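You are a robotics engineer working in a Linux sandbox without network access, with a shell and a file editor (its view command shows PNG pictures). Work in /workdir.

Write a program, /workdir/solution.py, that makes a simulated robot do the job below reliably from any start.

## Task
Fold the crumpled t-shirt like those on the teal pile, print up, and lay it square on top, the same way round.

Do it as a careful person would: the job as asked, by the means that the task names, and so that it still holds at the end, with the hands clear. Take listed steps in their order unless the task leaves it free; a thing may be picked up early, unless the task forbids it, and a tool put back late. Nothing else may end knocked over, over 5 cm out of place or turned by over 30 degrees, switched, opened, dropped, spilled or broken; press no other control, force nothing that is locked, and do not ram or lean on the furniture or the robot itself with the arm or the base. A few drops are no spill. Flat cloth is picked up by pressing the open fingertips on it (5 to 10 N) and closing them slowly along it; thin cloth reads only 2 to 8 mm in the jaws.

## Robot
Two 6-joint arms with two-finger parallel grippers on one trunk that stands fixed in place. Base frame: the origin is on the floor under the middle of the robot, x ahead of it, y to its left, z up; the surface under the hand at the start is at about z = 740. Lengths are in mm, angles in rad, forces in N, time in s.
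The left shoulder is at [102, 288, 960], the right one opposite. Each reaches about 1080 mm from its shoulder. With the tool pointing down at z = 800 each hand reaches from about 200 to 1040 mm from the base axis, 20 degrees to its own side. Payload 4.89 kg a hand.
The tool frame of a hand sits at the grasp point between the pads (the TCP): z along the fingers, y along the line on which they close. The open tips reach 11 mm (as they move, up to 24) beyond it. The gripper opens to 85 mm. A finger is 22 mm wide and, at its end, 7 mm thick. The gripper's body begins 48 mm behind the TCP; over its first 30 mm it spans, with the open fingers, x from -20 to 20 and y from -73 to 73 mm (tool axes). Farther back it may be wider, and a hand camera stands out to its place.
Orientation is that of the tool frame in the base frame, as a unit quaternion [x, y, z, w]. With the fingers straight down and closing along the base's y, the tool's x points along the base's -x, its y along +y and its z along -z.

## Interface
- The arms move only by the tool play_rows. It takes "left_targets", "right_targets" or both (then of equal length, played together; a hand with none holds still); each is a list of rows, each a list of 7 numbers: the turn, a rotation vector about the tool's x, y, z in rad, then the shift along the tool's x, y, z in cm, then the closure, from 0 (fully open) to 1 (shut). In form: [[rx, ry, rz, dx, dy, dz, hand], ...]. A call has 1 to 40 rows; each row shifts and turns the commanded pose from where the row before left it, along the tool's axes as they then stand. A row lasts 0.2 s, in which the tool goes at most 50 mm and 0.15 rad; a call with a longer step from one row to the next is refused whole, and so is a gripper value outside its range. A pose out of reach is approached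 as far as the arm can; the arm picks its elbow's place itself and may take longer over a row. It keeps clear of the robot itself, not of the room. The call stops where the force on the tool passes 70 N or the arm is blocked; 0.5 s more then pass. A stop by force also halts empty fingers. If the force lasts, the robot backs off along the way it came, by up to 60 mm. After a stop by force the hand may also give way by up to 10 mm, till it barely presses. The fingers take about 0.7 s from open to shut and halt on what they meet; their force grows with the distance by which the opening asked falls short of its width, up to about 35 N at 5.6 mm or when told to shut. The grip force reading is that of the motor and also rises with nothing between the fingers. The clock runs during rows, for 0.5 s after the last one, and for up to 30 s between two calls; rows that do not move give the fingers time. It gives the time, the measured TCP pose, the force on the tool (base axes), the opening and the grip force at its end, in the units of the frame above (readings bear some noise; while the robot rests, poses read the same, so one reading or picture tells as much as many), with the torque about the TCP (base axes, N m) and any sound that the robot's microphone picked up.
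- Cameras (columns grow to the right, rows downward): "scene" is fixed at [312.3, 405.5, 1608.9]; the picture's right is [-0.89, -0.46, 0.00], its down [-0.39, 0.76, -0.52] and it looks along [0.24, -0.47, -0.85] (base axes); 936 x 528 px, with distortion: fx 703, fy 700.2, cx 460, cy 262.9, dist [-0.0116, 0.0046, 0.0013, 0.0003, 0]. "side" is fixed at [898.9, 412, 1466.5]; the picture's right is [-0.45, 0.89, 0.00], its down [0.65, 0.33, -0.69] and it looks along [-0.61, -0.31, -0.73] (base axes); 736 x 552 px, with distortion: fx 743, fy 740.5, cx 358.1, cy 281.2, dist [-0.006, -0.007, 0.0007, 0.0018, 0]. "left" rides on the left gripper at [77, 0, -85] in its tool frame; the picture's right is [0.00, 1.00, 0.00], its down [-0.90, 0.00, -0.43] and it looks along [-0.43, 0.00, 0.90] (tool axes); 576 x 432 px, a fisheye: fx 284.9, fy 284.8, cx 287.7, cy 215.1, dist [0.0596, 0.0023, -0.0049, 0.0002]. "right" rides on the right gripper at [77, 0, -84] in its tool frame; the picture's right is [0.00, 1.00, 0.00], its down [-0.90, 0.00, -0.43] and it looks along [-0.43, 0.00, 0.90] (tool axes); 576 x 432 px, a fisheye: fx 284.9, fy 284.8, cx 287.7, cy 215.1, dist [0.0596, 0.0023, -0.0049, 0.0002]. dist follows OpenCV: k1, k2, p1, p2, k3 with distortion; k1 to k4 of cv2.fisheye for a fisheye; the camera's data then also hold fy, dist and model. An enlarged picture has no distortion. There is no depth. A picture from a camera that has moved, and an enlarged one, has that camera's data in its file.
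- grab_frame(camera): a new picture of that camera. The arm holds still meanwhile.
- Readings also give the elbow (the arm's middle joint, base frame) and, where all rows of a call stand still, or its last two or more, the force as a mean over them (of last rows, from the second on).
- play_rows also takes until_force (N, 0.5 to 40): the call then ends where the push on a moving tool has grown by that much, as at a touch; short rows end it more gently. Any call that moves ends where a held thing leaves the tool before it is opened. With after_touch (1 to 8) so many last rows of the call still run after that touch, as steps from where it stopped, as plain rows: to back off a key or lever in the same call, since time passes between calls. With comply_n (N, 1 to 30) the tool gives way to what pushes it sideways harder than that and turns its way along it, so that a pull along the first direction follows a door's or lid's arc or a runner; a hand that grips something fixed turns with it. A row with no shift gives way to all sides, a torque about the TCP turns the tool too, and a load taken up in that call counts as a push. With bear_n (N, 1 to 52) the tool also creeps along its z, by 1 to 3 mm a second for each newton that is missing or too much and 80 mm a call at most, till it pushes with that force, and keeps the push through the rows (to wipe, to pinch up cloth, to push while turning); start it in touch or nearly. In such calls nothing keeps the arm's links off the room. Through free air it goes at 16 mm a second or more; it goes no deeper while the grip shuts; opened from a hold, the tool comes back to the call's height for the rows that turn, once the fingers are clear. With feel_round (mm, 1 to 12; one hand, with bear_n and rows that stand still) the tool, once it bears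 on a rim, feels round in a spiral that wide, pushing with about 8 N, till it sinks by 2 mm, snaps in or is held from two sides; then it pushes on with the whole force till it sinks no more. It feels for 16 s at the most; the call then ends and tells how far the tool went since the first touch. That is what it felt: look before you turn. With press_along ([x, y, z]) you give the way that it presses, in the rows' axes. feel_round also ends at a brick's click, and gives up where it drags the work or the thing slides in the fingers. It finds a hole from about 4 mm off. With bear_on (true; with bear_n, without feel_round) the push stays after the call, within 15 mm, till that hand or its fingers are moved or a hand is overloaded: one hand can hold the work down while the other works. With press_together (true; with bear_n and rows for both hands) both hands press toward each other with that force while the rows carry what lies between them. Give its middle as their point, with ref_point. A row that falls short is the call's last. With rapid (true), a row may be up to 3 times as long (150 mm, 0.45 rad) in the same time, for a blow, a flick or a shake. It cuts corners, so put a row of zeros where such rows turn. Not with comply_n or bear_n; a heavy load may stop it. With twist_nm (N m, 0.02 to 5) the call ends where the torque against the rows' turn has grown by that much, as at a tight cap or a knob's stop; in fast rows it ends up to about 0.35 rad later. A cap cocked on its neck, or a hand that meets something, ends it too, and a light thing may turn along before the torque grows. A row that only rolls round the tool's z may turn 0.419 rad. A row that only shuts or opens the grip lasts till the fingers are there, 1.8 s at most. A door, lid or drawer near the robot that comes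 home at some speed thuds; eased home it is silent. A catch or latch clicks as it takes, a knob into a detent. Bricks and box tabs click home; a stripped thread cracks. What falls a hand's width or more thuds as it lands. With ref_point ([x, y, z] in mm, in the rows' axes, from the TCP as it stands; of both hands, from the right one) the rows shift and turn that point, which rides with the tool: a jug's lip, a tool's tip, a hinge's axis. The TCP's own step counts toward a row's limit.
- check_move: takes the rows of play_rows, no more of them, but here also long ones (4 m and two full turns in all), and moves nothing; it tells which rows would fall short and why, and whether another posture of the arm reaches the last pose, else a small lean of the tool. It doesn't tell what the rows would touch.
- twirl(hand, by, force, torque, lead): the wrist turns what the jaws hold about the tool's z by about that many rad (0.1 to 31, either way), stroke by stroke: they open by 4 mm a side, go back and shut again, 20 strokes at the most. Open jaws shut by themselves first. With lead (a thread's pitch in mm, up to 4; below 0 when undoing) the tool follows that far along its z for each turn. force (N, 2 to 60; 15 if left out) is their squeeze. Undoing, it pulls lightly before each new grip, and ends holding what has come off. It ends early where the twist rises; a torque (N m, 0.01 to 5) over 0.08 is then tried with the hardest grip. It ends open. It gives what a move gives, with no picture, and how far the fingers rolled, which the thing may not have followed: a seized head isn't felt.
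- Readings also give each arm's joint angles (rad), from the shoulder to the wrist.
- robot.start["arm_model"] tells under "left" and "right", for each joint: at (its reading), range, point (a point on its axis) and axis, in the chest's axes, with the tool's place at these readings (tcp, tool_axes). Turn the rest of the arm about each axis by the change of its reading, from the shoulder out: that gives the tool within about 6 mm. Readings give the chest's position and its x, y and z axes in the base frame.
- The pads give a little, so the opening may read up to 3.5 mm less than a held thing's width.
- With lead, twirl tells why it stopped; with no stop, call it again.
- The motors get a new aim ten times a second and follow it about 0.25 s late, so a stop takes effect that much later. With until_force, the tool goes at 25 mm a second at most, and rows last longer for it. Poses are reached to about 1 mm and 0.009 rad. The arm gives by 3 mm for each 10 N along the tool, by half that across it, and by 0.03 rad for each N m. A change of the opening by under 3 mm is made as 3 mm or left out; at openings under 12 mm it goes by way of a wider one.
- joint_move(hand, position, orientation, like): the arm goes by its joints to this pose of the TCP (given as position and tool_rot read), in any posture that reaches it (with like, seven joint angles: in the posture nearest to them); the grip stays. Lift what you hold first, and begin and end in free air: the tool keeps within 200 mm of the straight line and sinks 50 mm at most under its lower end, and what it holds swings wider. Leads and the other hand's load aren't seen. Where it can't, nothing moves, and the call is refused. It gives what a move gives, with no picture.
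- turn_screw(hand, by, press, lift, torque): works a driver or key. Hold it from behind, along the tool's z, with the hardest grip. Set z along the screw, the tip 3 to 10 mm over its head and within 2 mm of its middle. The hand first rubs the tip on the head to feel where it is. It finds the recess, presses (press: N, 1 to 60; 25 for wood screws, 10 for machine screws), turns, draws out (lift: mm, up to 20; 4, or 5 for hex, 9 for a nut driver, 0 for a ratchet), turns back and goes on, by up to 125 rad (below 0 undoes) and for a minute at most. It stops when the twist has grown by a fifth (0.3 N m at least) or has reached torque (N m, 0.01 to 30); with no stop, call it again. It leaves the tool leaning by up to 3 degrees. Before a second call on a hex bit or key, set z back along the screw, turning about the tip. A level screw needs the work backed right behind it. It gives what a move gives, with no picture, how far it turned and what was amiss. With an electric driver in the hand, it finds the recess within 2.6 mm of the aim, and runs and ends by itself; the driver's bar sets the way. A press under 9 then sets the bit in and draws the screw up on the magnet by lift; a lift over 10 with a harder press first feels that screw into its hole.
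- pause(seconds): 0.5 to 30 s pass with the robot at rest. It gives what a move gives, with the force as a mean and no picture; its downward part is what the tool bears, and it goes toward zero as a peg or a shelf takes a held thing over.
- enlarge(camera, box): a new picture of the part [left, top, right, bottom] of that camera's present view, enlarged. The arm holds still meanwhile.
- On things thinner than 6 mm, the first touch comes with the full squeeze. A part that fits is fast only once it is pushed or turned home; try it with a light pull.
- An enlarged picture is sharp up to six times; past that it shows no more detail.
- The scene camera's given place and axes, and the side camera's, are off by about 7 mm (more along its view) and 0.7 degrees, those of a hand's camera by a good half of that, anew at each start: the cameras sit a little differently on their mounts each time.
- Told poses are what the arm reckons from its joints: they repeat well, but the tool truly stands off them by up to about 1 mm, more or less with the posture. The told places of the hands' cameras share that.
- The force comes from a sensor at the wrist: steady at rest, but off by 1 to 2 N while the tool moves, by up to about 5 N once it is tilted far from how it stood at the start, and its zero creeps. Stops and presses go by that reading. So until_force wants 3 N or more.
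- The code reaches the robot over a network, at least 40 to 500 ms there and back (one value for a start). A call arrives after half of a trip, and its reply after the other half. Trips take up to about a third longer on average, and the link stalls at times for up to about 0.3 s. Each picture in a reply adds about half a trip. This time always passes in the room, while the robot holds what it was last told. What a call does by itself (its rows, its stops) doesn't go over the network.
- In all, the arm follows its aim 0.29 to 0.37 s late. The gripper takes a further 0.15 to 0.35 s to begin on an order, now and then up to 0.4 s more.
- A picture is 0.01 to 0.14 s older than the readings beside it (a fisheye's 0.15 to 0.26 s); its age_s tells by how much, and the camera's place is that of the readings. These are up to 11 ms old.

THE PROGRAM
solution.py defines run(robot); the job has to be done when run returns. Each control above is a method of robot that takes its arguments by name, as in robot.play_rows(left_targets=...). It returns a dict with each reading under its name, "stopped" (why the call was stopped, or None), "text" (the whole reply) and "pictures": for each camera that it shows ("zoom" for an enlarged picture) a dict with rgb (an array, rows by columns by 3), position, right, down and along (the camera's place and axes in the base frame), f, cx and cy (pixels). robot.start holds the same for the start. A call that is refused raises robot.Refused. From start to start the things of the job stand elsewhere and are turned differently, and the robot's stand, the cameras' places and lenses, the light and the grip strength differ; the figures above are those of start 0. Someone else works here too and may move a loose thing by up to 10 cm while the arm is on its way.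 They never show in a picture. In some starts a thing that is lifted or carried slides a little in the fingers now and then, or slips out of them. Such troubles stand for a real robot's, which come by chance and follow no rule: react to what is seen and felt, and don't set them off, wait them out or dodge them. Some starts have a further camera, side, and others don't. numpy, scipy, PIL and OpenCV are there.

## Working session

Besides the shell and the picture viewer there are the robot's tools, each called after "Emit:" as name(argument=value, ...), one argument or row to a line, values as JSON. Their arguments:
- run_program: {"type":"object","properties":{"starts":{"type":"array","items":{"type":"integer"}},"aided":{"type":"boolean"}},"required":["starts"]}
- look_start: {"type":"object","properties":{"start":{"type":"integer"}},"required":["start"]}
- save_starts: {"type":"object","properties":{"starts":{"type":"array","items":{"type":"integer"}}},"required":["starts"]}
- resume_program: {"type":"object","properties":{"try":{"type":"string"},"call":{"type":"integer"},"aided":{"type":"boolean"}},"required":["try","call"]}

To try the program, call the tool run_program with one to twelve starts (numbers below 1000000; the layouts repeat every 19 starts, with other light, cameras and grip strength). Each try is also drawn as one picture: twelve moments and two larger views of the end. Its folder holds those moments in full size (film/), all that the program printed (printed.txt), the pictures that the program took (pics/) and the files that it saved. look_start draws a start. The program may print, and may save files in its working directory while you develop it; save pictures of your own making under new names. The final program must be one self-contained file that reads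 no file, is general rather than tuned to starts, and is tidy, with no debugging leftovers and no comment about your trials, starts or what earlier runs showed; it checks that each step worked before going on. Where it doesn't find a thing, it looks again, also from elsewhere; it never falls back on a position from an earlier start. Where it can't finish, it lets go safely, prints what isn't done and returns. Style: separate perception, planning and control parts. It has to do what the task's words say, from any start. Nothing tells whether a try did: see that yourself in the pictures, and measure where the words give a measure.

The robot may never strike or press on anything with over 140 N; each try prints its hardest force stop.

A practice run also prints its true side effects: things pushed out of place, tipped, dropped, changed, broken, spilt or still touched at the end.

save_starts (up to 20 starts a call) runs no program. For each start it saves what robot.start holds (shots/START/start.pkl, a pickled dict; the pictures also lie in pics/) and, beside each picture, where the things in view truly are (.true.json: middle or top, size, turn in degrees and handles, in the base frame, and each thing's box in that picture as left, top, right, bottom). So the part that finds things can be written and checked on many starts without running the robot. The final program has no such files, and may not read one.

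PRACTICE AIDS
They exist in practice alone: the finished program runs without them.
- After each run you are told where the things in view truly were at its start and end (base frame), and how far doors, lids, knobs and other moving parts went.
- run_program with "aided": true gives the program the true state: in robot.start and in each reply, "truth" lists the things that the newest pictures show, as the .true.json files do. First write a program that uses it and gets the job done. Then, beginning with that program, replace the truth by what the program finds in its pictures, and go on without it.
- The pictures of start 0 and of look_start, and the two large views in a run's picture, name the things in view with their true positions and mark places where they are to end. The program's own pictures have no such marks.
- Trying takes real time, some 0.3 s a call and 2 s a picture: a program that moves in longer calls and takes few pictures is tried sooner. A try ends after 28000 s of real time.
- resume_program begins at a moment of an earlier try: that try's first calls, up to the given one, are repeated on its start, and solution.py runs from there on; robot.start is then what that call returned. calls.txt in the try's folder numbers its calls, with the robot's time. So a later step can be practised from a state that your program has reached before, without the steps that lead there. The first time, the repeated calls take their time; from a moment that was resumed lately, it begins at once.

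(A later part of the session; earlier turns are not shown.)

```bash
cd /workdir && wc -l src/*.py hx/*.py && cat src/f_job.py
```

```text
   73 src/a_geometry.py
  384 src/b_perception.py
  172 src/c_arms.py
  278 src/d_plans.py
  160 src/e_control.py
  409 src/f_job.py
   78 hx/base.py
    1 hx/easy.py
   36 hx/exp1.py
   19 hx/exp2.py
   24 hx/exp3.py
   22 hx/exp4.py
   14 hx/exp5.py
   27 hx/exp6.py
   18 hx/exp7.py
   11 hx/exp8.py
   25 hx/exp9.py
   16 hx/film.py
   18 hx/pile.py
   22 hx/push.py
   17 hx/res.py
    1 hx/short.py
   15 hx/stop.py
    4 hx/survey.py
 1844 total
# --------------------------------------------------------------------------
# The job
# --------------------------------------------------------------------------

TIP = fingertip(0)
ROUNDS = 26                               # looks at the loose shirt, each followed by one step
STRIP_WIDTHS = np.array([292.0, 274.0])   # between the side folds, at the collar and at the hem
FOLD_LEVEL = 362.0                        # from the collar to where the last fold is pinched
SHIRT_HEIGHT = 20.0                       # of a folded shirt


class Bench:
    """The table and the pile on it: finds them, looks at them and moves the pile about."""

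    def __init__(self, hands):
        self.hands, self.paths = hands, hands.paths
        self.room = None
        self.home = None                        # where the pile belongs
        self.park = None                        # where it waits while the shirt is spread
        self.under = Frame(np.zeros(2), 0.0)    # the pile's frame as seen from the print on top

    def note(self, **changes):
        self.room = self.paths.room = self.room._replace(**changes)

    def survey(self):
        for middle in (0, -250, 250):
            pictures = []
            for pitch in (0.35, 0.75):
                self.hands.travel({hand: view_pose((400, middle + SIDE[hand] * 330, z), pitch) for hand in HANDS}
                                  for z in (1480, 1400, 1300))
                pictures += self.hands.pictures(HANDS)
            patches = Plan(pictures, (100, -1400), (1500, 1400)).patches()
            for patch in sorted(patches, key=lambda p: -boxiness(p))[:2]:
                try:
                    pile, top = measure_pile(self.close_pictures(patch.centre), patch.centre)
                    if top < TABLE + 12 or pile.length > 480:
                        raise Trouble("that is not the pile")
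                    self.room = self.paths.room = measure_room(pictures, pile, top)
                    self.home = self.park = pile
                    return
                except Trouble as trouble:
                    print(f"Looking again: {trouble}.")
        raise Trouble("the pile and its table were not found")

    def close_pictures(self, near):
        """Two pictures of a place by one hand, with the other hand out of the way."""
        hand, pictures = HANDS[int(near[1] < 0)], []
        aside = view_pose((400, -SIDE[hand] * 450, 1400), 0.5)
        for y in near[1] - SIDE[hand] * np.array([220, -20] if abs(near[1]) > 280 else [60, -180]):
            self.hands.travel({hand: view_pose((x, y, 1270), math.atan2(near[0] - x, 500) + 0.2), OTHER[hand]: aside}
                              for x in np.maximum(near[0] - [60, 140, 220], 330))
            pictures += self.hands.pictures([hand])
        return pictures

    def top_shirt(self, height):
        """The frame of the shirt on top of the pile, and the patch of cloth there."""
        near = self.room.pile.centre()
        return locate_print(self.close_pictures(near), near, height)

    def find_pile(self):
        frame = self.top_shirt(self.room.pile_top - 4)[0]
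        self.note(pile=self.room.pile._replace(frame=frame.absolute(self.under)))
        return self.room.pile

    def look(self, middle, hands=HANDS):
        """The plan of the table, seen from above a y."""
        room, offset = self.room, 240 * (len(hands) - 1)
        x = np.clip(room.front + 130, 330, 450)
        self.hands.travel({hand: view_pose((x, share * middle + SIDE[hand] * offset, z),
                                           math.atan2(room.front - 60 - x, z - TABLE) + 0.72) for hand in hands}
                          for z in (1480, 1400, 1300) for share in (1, 0.7, 0.3))
        return Plan(self.hands.pictures(hands), (room.front - 12, room.right), (room.back, room.left))

    def loose_shirt(self, y, hands=HANDS):
        """The plan and the cloth beside the pile, looking first at `y` and then from elsewhere."""
        for middle in (y, self.middle() - 200, self.middle() + 200):
            plan = self.look(middle, hands)
            patches = plan.patches(self.room.pile.distance(plan.grid) > 30)
            if patches:
                return plan, patches[0]
        return None, None

    def side(self):
        """+1 where the pile waits on the left of the shirt, -1 on the right."""
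        return 1 if self.park.centre()[1] > (self.room.left + self.room.right) / 2 else -1

    def cramped(self):
        """Whether the table ends too soon on the left for both hands to reach a pile on the shirt's right."""
        return self.side() < 0 and self.room.left < 540

    def free(self):
        """The ends of the table's free part, from right to left."""
        edge = self.park.centre()[1] - self.side() * 180
        return (self.room.right, edge) if self.side() > 0 else (edge, self.room.left)

    def middle(self):
        """The y at which both hands best work on the free part of the table."""
        right, left = self.free()
        return np.clip(0, right + 410, left - 400)

    def lane(self):
        """Where the shirt is to lie once its sides are folded: along the table, its hem toward the pile."""
        room, width = self.room, STRIP_WIDTHS[0]
        y = np.clip(330, room.right + 985, room.left - 345) if self.side() < 0 else min(-400, room.left - 745)
        return Block(None, width, LENGTH).placed((max(room.front + 30, 380) + width / 2, y), math.pi * (self.side() < 0))

    @contextmanager
    def handling_pile(self):
        """Lets the hands come close to the pile."""
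        self.paths.room = self.room._replace(pile_top=TABLE)
        try:
            yield
        finally:
            self.paths.room = self.room

    def slide_pile(self, y):
        pile = self.room.pile
        if abs(y - pile.centre()[1]) < 15:
            return
        with self.handling_pile():
            legs = self.hands.begin(self.paths.exact(pushes(pile, y)))
            self.hands.lower(legs)
            (hand, goal), = legs[2].items()
            try:
                self.hands.move(legs[2:3], 25)
            finally:
                self.room = self.room._replace(pile=pile.at_y(y + self.hands.poses()[hand].point[1] - goal.point[1]))
            self.hands.move(legs[3:], SLOW)

    def turn_pile(self, goal):
        pile = self.room.pile
        with self.handling_pile():
            legs = self.hands.begin(self.paths.exact(turns(pile, goal)))
            self.hands.lower(legs)
            held = self.hands.clamp(legs[2])
            grip = frame_between(held).relative(pile.frame)
            grip.origin[0] = 0
            grip = grip._replace(angle=0.0)
            try:
                self.hands.move([held] + carried(held, pile._replace(frame=frame_between(held).absolute(grip)), goal), 30)
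            finally:
                self.room = self.room._replace(pile=pile._replace(frame=frame_between(self.hands.poses()).absolute(grip)))
            self.hands.move(legs[-2:], SLOW)

    def fetch_pile(self, strip):
        """Brings the pile to the hem of a shirt whose sides are folded, the same way round."""
        pile = self.find_pile()
        if self.park is self.home:
            self.home = self.park = pile
        stand = pile._replace(frame=strip.frame.absolute(Frame([0, strip.length + 22], 0)))
        self.slide_pile(stand.centre()[1] + self.side() * 70)
        self.find_pile()
        self.turn_pile(stand)
        held = self.room.pile
        aside, ahead = held.frame.local(self.find_pile().centre()) - [0, held.length / 2]
        if abs(aside) < 20:
            self.note(pile=held.moved(held.frame.vector([0, ahead])))

    def return_pile(self, goal):
        """Takes the pile to its own or its waiting place, until it is seen to stand there."""
        for _ in range(3):
            pile = self.room.pile
            if abs(wrap(pile.frame.angle - goal.frame.angle)) > 0.15 or abs(pile.centre()[0] - goal.centre()[0]) > 20:
                bays = pile.centre()[1] + self.side() * 70 * (not pile.upright()), self.side() * 120
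                for y in bays:
                    if any(self.paths.exact(turns(self.room.pile, goal.at_y(y)))):
                        break
                    self.slide_pile(bays[1])
                self.turn_pile(goal.at_y(y))
            self.slide_pile(goal.centre()[1])
            pile = self.find_pile()
            if norm(pile.centre() - goal.centre()) < 25 and abs(wrap(pile.frame.angle - goal.frame.angle)) < 0.15:
                return
        raise Trouble("the pile is not back at its place")


class Job:
    """Looks at the shirt, takes the step that its state calls for, and looks again."""

    def __init__(self, robot):
        self.hands = Hands(robot)
        self.paths = self.hands.paths
        self.bench = Bench(self.hands)
        self.tried = Counter()
        self.pile_out = False   # the pile has left its waiting place
        self.stacked = False    # the shirt lies well on it

    def order(self):
        """The hand on the side of the collar and the hand on the side of the hem."""
        return HANDS[::-self.bench.side()]

    # Opening the shirt out

    def pair_choices(self, hold, hang, care=1.0):
        """Poses for pinching a hold from which the cloth can be lifted to hang."""
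        spots, now = dict(zip(self.order(), hold.spots)), self.hands.poses()
        turn = wrap(math.pi / 2 - heading(spots["left"].point - spots["right"].point))
        choices = pinch_choices(self.paths, spots, turn, care) if abs(turn) < 2 else []
        usable = (poses for _, poses in choices
                  if self.paths.first(now, approaches(now, poses)) and self.paths.first(poses, lifts(poses, *hang)))
        return list(itertools.islice(usable, 1))

    def spreading(self, depth):
        """Where cloth that hangs so far is to hang before it is spread, and the x at which it is to end."""
        room = self.bench.room
        end = min(max(room.front - 60, 360) + depth, room.back - 80)
        return (max(end - depth - 130, 320), self.bench.middle(), TABLE + depth + TIP + 40), end

    def spread(self, most, depth):
        """Hangs the cloth taut between both hands and drags it flat onto the table, away from the robot."""
        hang, end = self.spreading(depth)
        self.hands.go(lifts(self.hands.poses(), *hang), BRISK)
        self.hands.stretch(most, 3)
        line = line_of(self.hands.poses()).eased(10)
        self.hands.go(([turned.at(x - 50, hang[1], TABLE + 70), turned.at(x, hang[1], TABLE + 40)]
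                       for x in end - np.arange(0, 300, 25) for turned in (line, line.straight())), CALM)
        self.hands.release(HANDS)

    def hang(self, hand, y):
        """Lifts the shirt clear of the table with one hand, as near to a y as that hand gets; gives the place."""
        room, other = self.bench.room, OTHER[hand]
        x, now = np.clip(room.front + 280, 520, 680), self.hands.poses()
        rest = {other: Pose(vec(330, max(SIDE[other] * 620, room.right + 230), 1300), tool_axes(), FULL_GAP)}
        self.hands.go(([{hand: Pose(now[hand].point + rise * UP), **rest},
                        {hand: Pose(vec(x - nearer, y + SIDE[hand] * along, TABLE + 850), tool_axes())}]
                       for rise in (100, 0) for along in range(0, 1100, 60) for nearer in (0, 80)), FAST)
        return x, self.hands.poses()[hand].point[1]

    def draw_out(self, hand):
        """Hangs the shirt from one hand, lays it out long, takes its lowest end too and spreads it."""
        bench, other, side = self.bench, OTHER[hand], SIDE[hand]
        x, first = self.hang(hand, bench.free()[side < 0] + side * 110)
        last = np.clip(first + side * 830, bench.room.right + 250, bench.room.left - 110)
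        self.hands.go(([{hand: Pose(vec(x, last - side * short, TABLE + 100), tool_axes())}]
                       for short in range(0, 300, 60)), BRISK)
        held = self.hands.poses()[hand].point[:2]
        patch = bench.loose_shirt(held[1] - side * 650, [other])[1]
        if not patch:
            raise Trouble("the shirt's free end is not in view")
        self.hands.pinch(poses for _, poses in pinch_choices(self.paths, {other: tail_spot(patch, held)}))
        self.spread(860, 500)

    def open_out(self, hold):
        """Hangs the shirt from one side and spreads it; this also turns it over."""
        choices = self.pair_choices(hold, self.spreading(hold.depth)[0])
        if choices:
            self.hands.pinch(choices)
            self.spread(hold.span + 60, hold.depth)
        return bool(choices)

    def change_sides(self):
        """Holds the shirt up in the left hand while the right one slides the pile to the table's left end."""
        bench = self.bench
        self.hang("left", bench.room.left - 110)
        bench.park = bench.home.at_y(bench.room.left - 150)
        self.pile_out = True
        bench.slide_pile(bench.park.centre()[1])
        self.pile_out = False

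    # Folding

    def fold_sides(self, hold, body):
        """Lifts one side fold, so that its flap falls behind, and lays the rest down in a zigzag."""
        lane, widths = self.bench.lane(), dict(zip(self.order(), STRIP_WIDTHS + 11))
        x, y = lane.frame.point([0, LENGTH - hold.span / 2])
        left, right = (hold.spots[self.order().index(hand)].point for hand in HANDS)
        way = np.sign(dot(across(right - left), body - left))
        hang = x - way * (hold.depth - 1.5 * lane.width + 80), y, TABLE + hold.depth + TIP + 30
        choices = self.pair_choices(hold, hang, care=4)
        if not choices:
            return False
        self.hands.pinch(choices)
        self.hands.go(lifts(self.hands.poses(), *hang), BRISK)
        self.hands.stretch(hold.span + 40, 4)
        line = line_of(self.hands.poses()).eased(4)
        self.hands.move([{hand: line.at(x + way * (width / 2 + 10), y, TABLE + width + TIP + 20)[hand]
                          for hand, width in widths.items()}], 46)
        self.hands.go(([{hand: line.at(x - way * (width / 2 - 20), y, TABLE + 38, way * tilt)[hand]
                         for hand, width in widths.items()}] for tilt in (0.8, 0.4, 0)), 46)
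        self.hands.release(HANDS)
        return True

    def roll(self, spots):
        """Takes a shirt with folded sides by its middle and draws it over its own hem onto the pile."""
        pile, top = self.bench.room.pile, self.bench.room.pile_top
        self.hands.pinch(roll_choices(self.paths, spots, pile, top))
        self.hands.move([shifted(self.hands.poses(), 25 * UP)], 25)
        self.hands.stretch(0, 2.5)
        now = self.hands.poses()
        legs = tow_legs(self.paths, now, roll_stops(fingertips(now), pile, top))
        self.hands.go([legs] if legs else [], 46)
        self.hands.set_gaps(HANDS, [30])
        now, ahead = self.hands.poses(), vec(pile.frame.vector([0, 1]), 0)
        self.hands.go(([shifted(now, wipe * ahead - 6 * UP), shifted(now, wipe * ahead + 70 * UP)]
                       for wipe in (40, 20, 0)), 30)

    def stack(self, patch, strip):
        """Folds the shirt onto the pile and keeps it there if it lies well enough."""
        bench = self.bench
        self.pile_out = True
        bench.fetch_pile(strip)
        self.roll(cross_spots(patch, strip, FOLD_LEVEL))
        frame, patch = bench.top_shirt(bench.room.pile_top + SHIRT_HEIGHT - 4)
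        self.tried["stack"] += 1
        if stacking_flaw(bench.room.pile, frame, patch) > self.leniency("stack"):
            raise Trouble("the shirt does not lie square on the pile")
        bench.under, self.stacked = frame.relative(bench.room.pile.frame), True
        bench.note(pile_top=bench.room.pile_top + SHIRT_HEIGHT)

    # Deciding

    def leniency(self, what):
        return 0.85 + 0.15 * self.tried[what] ** 1.5

    def step(self):
        bench = self.bench
        plan, patch = bench.loose_shirt(bench.middle())
        if not patch:
            return self.clear_pile()
        strip = Folded.of(plan, patch)
        if strip and strip.length > 550 and abs(wrap(strip.frame.angle - bench.lane().frame.angle)) < 0.2:
            self.tried["strip"] += 1
            if strip.flaw(STRIP_WIDTHS.mean()) < self.leniency("strip") and not bench.cramped():
                return self.stack(patch, strip)
        match = Match(patch, plan.squares(patch))
        sides = [Side(match, sign) for sign in (1, -1)] if match.quality > 500 and not bench.cramped() else []
        sides.sort(key=lambda side: match.frame.vector([side.sign, 0])[0])
        if any(self.fold_sides(hold, patch.centre) for hold in (side.fold_hold(STRIP_WIDTHS - 11) for side in sides) if hold):
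            self.tried["open"] = 0
            return
        self.tried["open"] += 1
        holds = [*map(Side.seam_hold, sides), *map(Side.rough_hold, sides)] if self.tried["open"] % 7 else []
        if any(self.open_out(hold) for hold in holds if hold):
            return
        tips, skip = loose_tips(plan, patch), self.tried["tip"] % 3
        self.tried["tip"] += 1
        spots = [side.corner for side in sides if side.hem and side.corner] + tips[skip:] + tips[:skip]
        hands = ["left" if bench.cramped() else self.order()[int(not sides or match.frame.local(spot.point)[1] > 400)]
                 for spot in spots]
        grasps = [*zip(hands, spots), *zip(map(OTHER.get, hands), spots)]
        self.hands.pinch(poses for hand, spot in grasps for _, poses in pinch_choices(self.paths, {hand: spot}))
        hand = self.hands.holding()[0]
        if bench.cramped() and hand == "left":
            self.change_sides()
        self.draw_out(hand)

    def set_aside(self, hand):
        """Lets the shirt down from one hand at the far end of the table's free part."""
        bench = self.bench
        x, y = self.hang(hand, bench.lane().frame.point([0, 220])[1])
        self.hands.move([{hand: Pose(vec(x, y, TABLE + 130), tool_axes())}], BRISK)
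        self.hands.release([hand])

    def clear_pile(self):
        """Takes the shirt off the pile, if it lies on it or in its way."""
        bench, room = self.bench, self.bench.room
        plan = bench.look((room.pile.centre()[1] + bench.middle()) / 2)
        patches = plan.patches(room.pile.distance(plan.grid) > 30)
        if patches and room.pile.distance(patches[0].outline).min() > 60:
            return
        if patches:
            tips = [spot for spot in loose_tips(plan, patches[0]) if room.pile.distance(spot.point) > 80]
        grasps = [(spot, TABLE) for spot in tips] if patches else []
        grasps += [(Spot(room.pile.frame.point([0, 110]), room.pile.frame.vector([0, 1])), room.pile_top + SHIRT_HEIGHT)]
        self.hands.pinch(poses for spot, floor in grasps for hand in self.order()
                         for _, poses in pinch_choices(self.paths, {hand: spot}, floor=floor))
        self.set_aside(self.hands.holding()[0])

    def recover(self):
        """Gets on from a failed step: a shirt that hangs from one hand is kept, and the pile is put back."""
        self.hands.settle()
        now = self.hands.poses()
        high = [hand for hand in self.hands.holding() if now[hand].point[2] > TABLE + 150]
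        if high:
            self.hands.set_gaps([OTHER[high[0]]], [FULL_GAP])
            (self.set_aside if self.pile_out else self.draw_out)(high[0])
        else:
            self.hands.release(HANDS)
        if self.stacked:
            self.bench.find_pile()
        elif self.pile_out:
            self.clear_pile()
            self.bench.find_pile()
            self.bench.return_pile(self.bench.park)
            self.pile_out = False

    def work(self):
        self.bench.survey()
        troubled = False
        for _ in range(ROUNDS):
            try:
                if troubled:
                    self.recover()
                if not self.stacked:
                    self.step()
                if self.stacked:
                    return self.bench.return_pile(self.bench.home)
                troubled = False
            except Trouble as trouble:
                print(f"Trying again: {trouble}.")
                troubled = True
        raise Trouble("the shirt is not folded on the pile")


def run(robot):
    try:
        Job(robot).work()
    except Trouble as trouble:
        print(f"Not done: {trouble}.")
```

```bash
cd /workdir && cat src/d_plans.py
```

```text
# --------------------------------------------------------------------------
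# Planning: where to take the cloth
# --------------------------------------------------------------------------

Spot = namedtuple("Spot", "point closing")     # a place to pinch, and the line on which the fingers close
Hold = namedtuple("Hold", "spots span depth")  # two spots, the cloth between them and how far it hangs

SHOULDER, HEM_CORNER = HALF_OUTLINE[[4, 8]]
REACH = HALF_OUTLINE[:, 0].max()
PINCH_GAP = 48.0
ROLL_HEIGHT = 190.0   # low enough for both ends of the shirt to stay on the table
FOLD_LIP = 15.0       # how far inside the end of the pile the fingertips let go of the last fold


def tip_spot(tip, inset=22):
    return Spot(tip[0] + inset * tip[1], tip[1])


def edge_spot(patch, frame, local, inward):
    """The first spot, going inward near a point of the shirt, where both fingertips stand on the cloth."""
    inward = frame.vector(unit(vec(inward)))
    line = frame.point(local) + np.arange(-20, 60)[:, None] * inward
    finger = (PINCH_GAP / 2 + 4) * across(inward)
    depths = np.minimum(patch.depth(line + finger), patch.depth(line - finger))
    return Spot(line[np.argmax(depths >= min(15, depths.max()))], across(inward))


class Side:
    """What shows of one side of a matched shirt: the frames of its shoulder and hem, and its hem corner."""

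    def __init__(self, match, sign):
        self.match, self.sign = match, sign
        self.shoulder = match.part(vec(170 * sign, 45), 180)
        self.hem = match.part(HEM_CORNER * [sign, 1], 150)
        corner = (self.hem or match.frame).point(HEM_CORNER * [sign, 1])
        tips = [tip for tip in match.patch.tips() if norm(tip[0] - corner) < (40 if self.hem else 130)]
        self.corner = tip_spot(tips[0], 32) if tips else None

    def seam_hold(self):
        """Shoulder and hem corner: the shirt hangs open from them."""
        if not (self.shoulder and self.corner):
            return None
        shoulder = edge_spot(self.match.patch, self.shoulder, SHOULDER * [self.sign, 1], [-0.4 * self.sign, 0.9])
        return Hold([shoulder, self.corner], norm(HEM_CORNER - SHOULDER), SHOULDER[0] + REACH)

    def rough_hold(self):
        """The edges nearest to shoulder and hem corner of a shirt that lies mostly open."""
        patch, frame = self.match.patch, self.match.frame
        if patch.area < 0.62 * SHIRT.area:
            return None
        edges = [patch.outline[norm(patch.outline - frame.point(local * [self.sign, 1])).argmin()]
                 for local in (SHOULDER, HEM_CORNER)]
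        return Hold([tip_spot((edge, unit(patch.centre - edge)), 32) for edge in edges],
                    norm(HEM_CORNER - SHOULDER), SHOULDER[0] + REACH)

    def fold_hold(self, widths):
        """Both ends of the side fold of a shirt that lies flat and print up, for its widths at collar and hem."""
        patch = self.match.patch
        if not (self.shoulder and self.hem and self.match.print_up and patch.area > 0.75 * SHIRT.area):
            return None
        top = vec(self.sign * widths[0] / 2, np.interp(widths[0] / 2, *HALF_OUTLINE[:6].T))
        bottom = vec(self.sign * widths[1] / 2, LENGTH)
        if abs(norm(self.shoulder.point(top) - self.hem.point(bottom)) - norm(bottom - top)) > 50:
            return None
        return Hold([edge_spot(patch, self.shoulder, top, [0, 1]), edge_spot(patch, self.hem, bottom, [0, -1])],
                    norm(bottom - top), widths[0] / 2 + REACH)


def cross_spots(patch, strip, level):
    """Spots on both long edges of a shirt with folded sides, so far from its collar."""
    return [edge_spot(patch, strip.frame, [side * strip.width / 2, level], [-side, 0]) for side in (1, -1)]


def loose_tips(plan, patch):
    """The jutting points of a heap, those that are sharp and lie on the table first."""
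    tips = sorted(patch.tips(), key=lambda tip: plan.parallax_at(tip[0]) / 60 - tip[2] - 0.1 * tip[1][0])
    return [tip_spot(tip) for tip in tips]


def tail_spot(patch, held):
    """The end of a drawn-out bundle that is farthest from the hand that holds it."""
    end = patch.outline[norm(patch.outline - held).argmax()]
    return tip_spot((end, unit(patch.points[norm(patch.points - end) < 50].mean(0) - end)))


# --------------------------------------------------------------------------
# Planning: how the hands get there
# --------------------------------------------------------------------------

def fingertip(gap):
    """How far the fingertips stand beyond the TCP at this opening."""
    return 11 + 13 * (1 - (gap / FULL_GAP) ** 2.4)


def fingertips(poses):
    return {hand: pose.point + fingertip(pose.gap) * pose.axes[:, 2] for hand, pose in poses.items()}


def yaw_of(axes):
    return wrap(heading(axes[:, 1]) - math.pi / 2)


def view_pose(eye, pitch):
    """The open hand's pose whose camera stands at `eye` and looks `pitch` ahead of straight down."""
    axes = tool_axes(0, pitch - 0.44)
    return Pose(vec(eye) - axes @ [77, 0, -85], axes, FULL_GAP)


def best_poses(paths, options, gap):
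    """From each hand's options (costs, points, axes), those that the arms can take at once, the best first."""
    usable = {}
    for hand, (costs, points, axes) in options.items():
        keep = paths.feasible(hand, points, axes)[1] & (paths.arms[hand].slack(points, axes) > 22) & (costs < np.inf)
        usable[hand] = costs[keep], points[keep], axes[keep], paths.arms[hand].solve(points, axes)[1][keep, 4:]
    costs, points, axes, spheres = zip(*usable.values())
    total = costs[0]
    if len(options) == 2:
        apart = norm(spheres[0][:, None, :, None] - spheres[1][:, None]) - Arm.RADII[4:, None] - Arm.RADII[4:]
        apart = apart.min((2, 3))
        total = costs[0][:, None] + costs[1] + 0.02 * np.maximum(90 - apart, 0) + np.where(apart < 35, np.inf, 0)
    for flat in np.argsort(total, None)[:24]:
        if total.flat[flat] < np.inf:
            picks = zip(options, points, axes, np.unravel_index(flat, total.shape))
            yield total.flat[flat], {hand: Pose(p[k], a[k], gap) for hand, p, a, k in picks}


def pinch_options(paths, hand, spot, turn, care, floor):
    """Poses with both fingertips on a spot that stay comfortable after a turn."""
    skew, flip, tilt = (part.ravel() for part in np.meshgrid(
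        np.arange(-5, 5) * math.pi / 10, [1, -1], np.arange(-5, 6) * 0.15))
    yaw = wrap(heading(spot.closing) + flip * math.pi / 2 + skew)
    axes = rotation(yaw[:, None] * UP) @ rotation(tilt[:, None] * [0, -1, 0]) @ tool_axes()
    points = vec(spot.point, floor) - fingertip(PINCH_GAP) * axes[..., 2] + 11 * abs(axes[:, 2, :1]) * UP
    joints, usable = paths.feasible(hand, points + 80 * UP, axes)
    costs = care * abs(skew) + 1.5 * abs(tilt) + 0.1 * abs(joints[:, 5]) + 0.2 * abs(yaw + turn)
    return np.where(usable & (abs(yaw + turn) < 2.2), costs, np.inf), points, axes


def pinch_choices(paths, spots, turn=0.0, care=1.0, floor=TABLE):
    """Poses (hand -> Pose) for pinching the spots (hand -> Spot) at once, with their cost, the best first."""
    options = {hand: pinch_options(paths, hand, spot, turn, care, floor) for hand, spot in spots.items()}
    return list(best_poses(paths, options, PINCH_GAP))


def tow_legs(paths, poses, stops):
    """Legs that take two holding hands' fingertips through stops (hand -> point), as upright as they can be."""
    leans = np.array([[a, b, 0] for a, b in itertools.product(np.arange(-6, 7) * 0.15, repeat=2) if math.hypot(a, b) < 0.96])
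    axes = {hand: rotation(leans) @ tool_axes(yaw_of(poses[hand].axes)) for hand in HANDS}
    legs = []
    for stop in stops:
        options = {hand: (norm(leans) ** 2 + norm(axes[hand][..., 2] - poses[hand].axes[:, 2]) ** 2,
                          stop[hand] - fingertip(0) * axes[hand][..., 2], axes[hand]) for hand in HANDS}
        found = paths.first(poses, ([leg] for _, leg in best_poses(paths, options, 0.0)))
        if not found:
            return None
        legs += found
        poses = found[0]
    return legs


def shifted(poses, shift):
    return {hand: pose._replace(point=pose.point + shift) for hand, pose in poses.items()}


def approaches(now, poses):
    """Ways to hover over the poses: from above, or low from each hand's own side."""
    hover = shifted(poses, 30 * UP)
    yield [{hand: pose._replace(point=vec(pose.point[:2], np.clip(now[hand].point[2], *pose.point[2] + [50, 180])))
            for hand, pose in poses.items()}, hover]
    for spread in ((0, 200), (200, 0), (200, 200), (0, 350), (350, 0)) if len(poses) == 2 else ():
        yield [{hand: poses[hand]._replace(point=poses[hand].point + [0, SIDE[hand] * out, 130])
                for hand, out in zip(HANDS, spread)}, shifted(poses, 80 * UP), hover]


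class Line(namedtuple("Line", "span yaws")):
    """Both hands side by side with cloth between them."""

    def straight(self):
        return self._replace(yaws=dict.fromkeys(HANDS, 0.0))

    def eased(self, slack):
        return self._replace(span=self.span - slack)

    def at(self, x, y, z, tilt=0.0, angle=0.0):
        """The poses with their middle at a place, facing the heading `angle` and tilted toward it."""
        half = self.span / 2 * across(direction(angle))
        axes = rotation([0, 0, angle]) @ rotation([0, -tilt, 0])
        return {hand: Pose(vec(vec(x, y) + SIDE[hand] * half, z), axes @ tool_axes(self.yaws[hand])) for hand in HANDS}


def line_of(poses):
    """Two holding hands as they will stand side by side."""
    apart = poses["left"].point - poses["right"].point
    turn = wrap(math.pi / 2 - heading(apart))
    return Line(norm(apart), {hand: np.clip(wrap(yaw_of(poses[hand].axes) + turn), -2.2, 2.2) for hand in HANDS})


def lifts(poses, x, y, z):
    """Ways for two hands to lift what they hold and to stand side by side at a place or a little ahead of it."""
    line = line_of(poses)
    middle = (poses["left"].point + poses["right"].point)[:2] / 2
    for ahead, rise, turned in itertools.product((0, 80), (300, 130), (line, line.straight())):
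        yield [shifted(poses, 60 * UP), turned.eased(20).at(np.clip(middle[0], 450, 680), middle[1], TABLE + rise),
               turned.at(x + ahead, y, z)]


def roll_stops(tips, pile, pile_top):
    """The way of two fingertips (hand -> point) that draw a shirt's middle over its hem and onto the pile."""
    first = np.mean(list(tips.values()), axis=0)[:2]
    last, half = pile.frame.point([0, pile.length - FOLD_LIP]), norm(tips["left"] - tips["right"]) / 2
    length, rise = norm(last - first), pile_top - TABLE
    profile = (30, 0.6 * ROLL_HEIGHT), (110, ROLL_HEIGHT), (length / 2, ROLL_HEIGHT), (length - 140, ROLL_HEIGHT), (length, rise + 26)
    stops = []
    for way, height in profile:
        share, stop = way / length, {}
        for hand, tip in tips.items():
            end = last + pile.frame.vector([math.copysign(half, dot(tip[:2] - first, pile.frame.vector([1, 0]))), 0])
            stop[hand] = vec(tip[:2] + share * (end - tip[:2]), TABLE + height)
        stops.append(stop)
    return stops


def roll_choices(paths, spots, pile, pile_top):
    """Poses for pinching two spots from which the hands get to the pile, those that lean least first."""
    choices = []
    for order in (spots, spots[::-1]):
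        stops = roll_stops({hand: spot.point for hand, spot in zip(HANDS, order)}, pile, pile_top)
        for cost, poses in pinch_choices(paths, dict(zip(HANDS, order)), care=4)[:4]:
            legs = tow_legs(paths, poses, stops)
            if legs:
                choices.append((cost + sum(4 * (1 + pose.axes[2, 2]) for pose in legs[-1].values()), poses))
    return [poses for _, poses in sorted(choices, key=lambda choice: choice[0])]


def beside(block, side, tilt, facing, along=0.0, clear=0.0):
    """Open fingertips side by side at the foot of a block's long side, leaning away from it."""
    axes = tool_axes(heading(block.frame.vector([facing, 0])), -tilt * side * facing)
    touch = block.frame.point([side * (block.width / 2 + 11 * math.cos(tilt) + clear), block.length / 2 - along])
    return Pose(vec(touch, TABLE + 5 + 11 * abs(math.sin(tilt))) - fingertip(FULL_GAP) * axes[:, 2], axes, FULL_GAP)


def pushes(pile, y):
    """Ways for one hand to slide the pile to the left or right."""
    if not pile.upright():
        pile = Block(None, pile.length + 10, pile.width).placed(pile.centre(), wrap(pile.frame.angle, math.pi) + math.pi / 2)
    side, goal = np.sign(pile.centre()[1] - y), pile.at_y(y)
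    for tilt, hand in itertools.product((0.12, 0, -0.12, -0.24, -0.36, -0.48), HANDS[::-1]):
        first, home, last = ({hand: beside(block, side, tilt, -1, clear=clear)}
                             for block, clear in ((pile, 32), (goal, 5), (goal, 35)))
        yield [shifted(first, 130 * UP), shifted(first, 65 * UP), first, home, last, shifted(last, 130 * UP)]


def turns(pile, goal):
    """Ways for both hands to take the pile by its long sides and to turn it onto a block's place."""
    turn = wrap(goal.frame.angle - pile.frame.angle)
    facing = np.sign(math.cos(pile.frame.angle + turn / 2))
    leans = (0.12, 0.12), (0, 0.12), (0.12, 0), (0, 0), (-0.12, 0), (0, -0.12)
    for tilts, along in itertools.product(leans, (0, 55, 110, -55)):
        near, held, last = ({hand: beside(block, SIDE[hand], tilt, facing, along, clear) for hand, tilt in zip(HANDS, tilts)}
                            for block, clear in ((pile, 30), (pile, 0), (goal, 30)))
        yield [shifted(near, 100 * UP), shifted(near, 65 * UP), near, held, *carried(held, pile, goal), last, shifted(last, 100 * UP)]


def frame_between(poses):
    """The frame midway between two hands, with its x toward the left one."""
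    left, right = (point[:2] for point in map(fingertips(poses).get, HANDS))
    return Frame((left + right) / 2, heading(left - right))


def carried(poses, block, goal):
    """Legs that take two hands along with a block onto another's place; it turns where it stands upright."""
    turn, legs = wrap(goal.frame.angle - block.frame.angle), []
    for share in np.linspace(0, 1, 10)[1:]:
        way = share ** 3 if block.upright() else 1 - (1 - share) ** 3
        spin, centre = rotation(share * turn * UP), block.centre() + [share, way] * (goal.centre() - block.centre())
        legs.append({hand: Pose(vec(centre, 0) + spin @ (pose.point - vec(block.centre(), 0)), spin @ pose.axes)
                     for hand, pose in poses.items()})
    return legs
```

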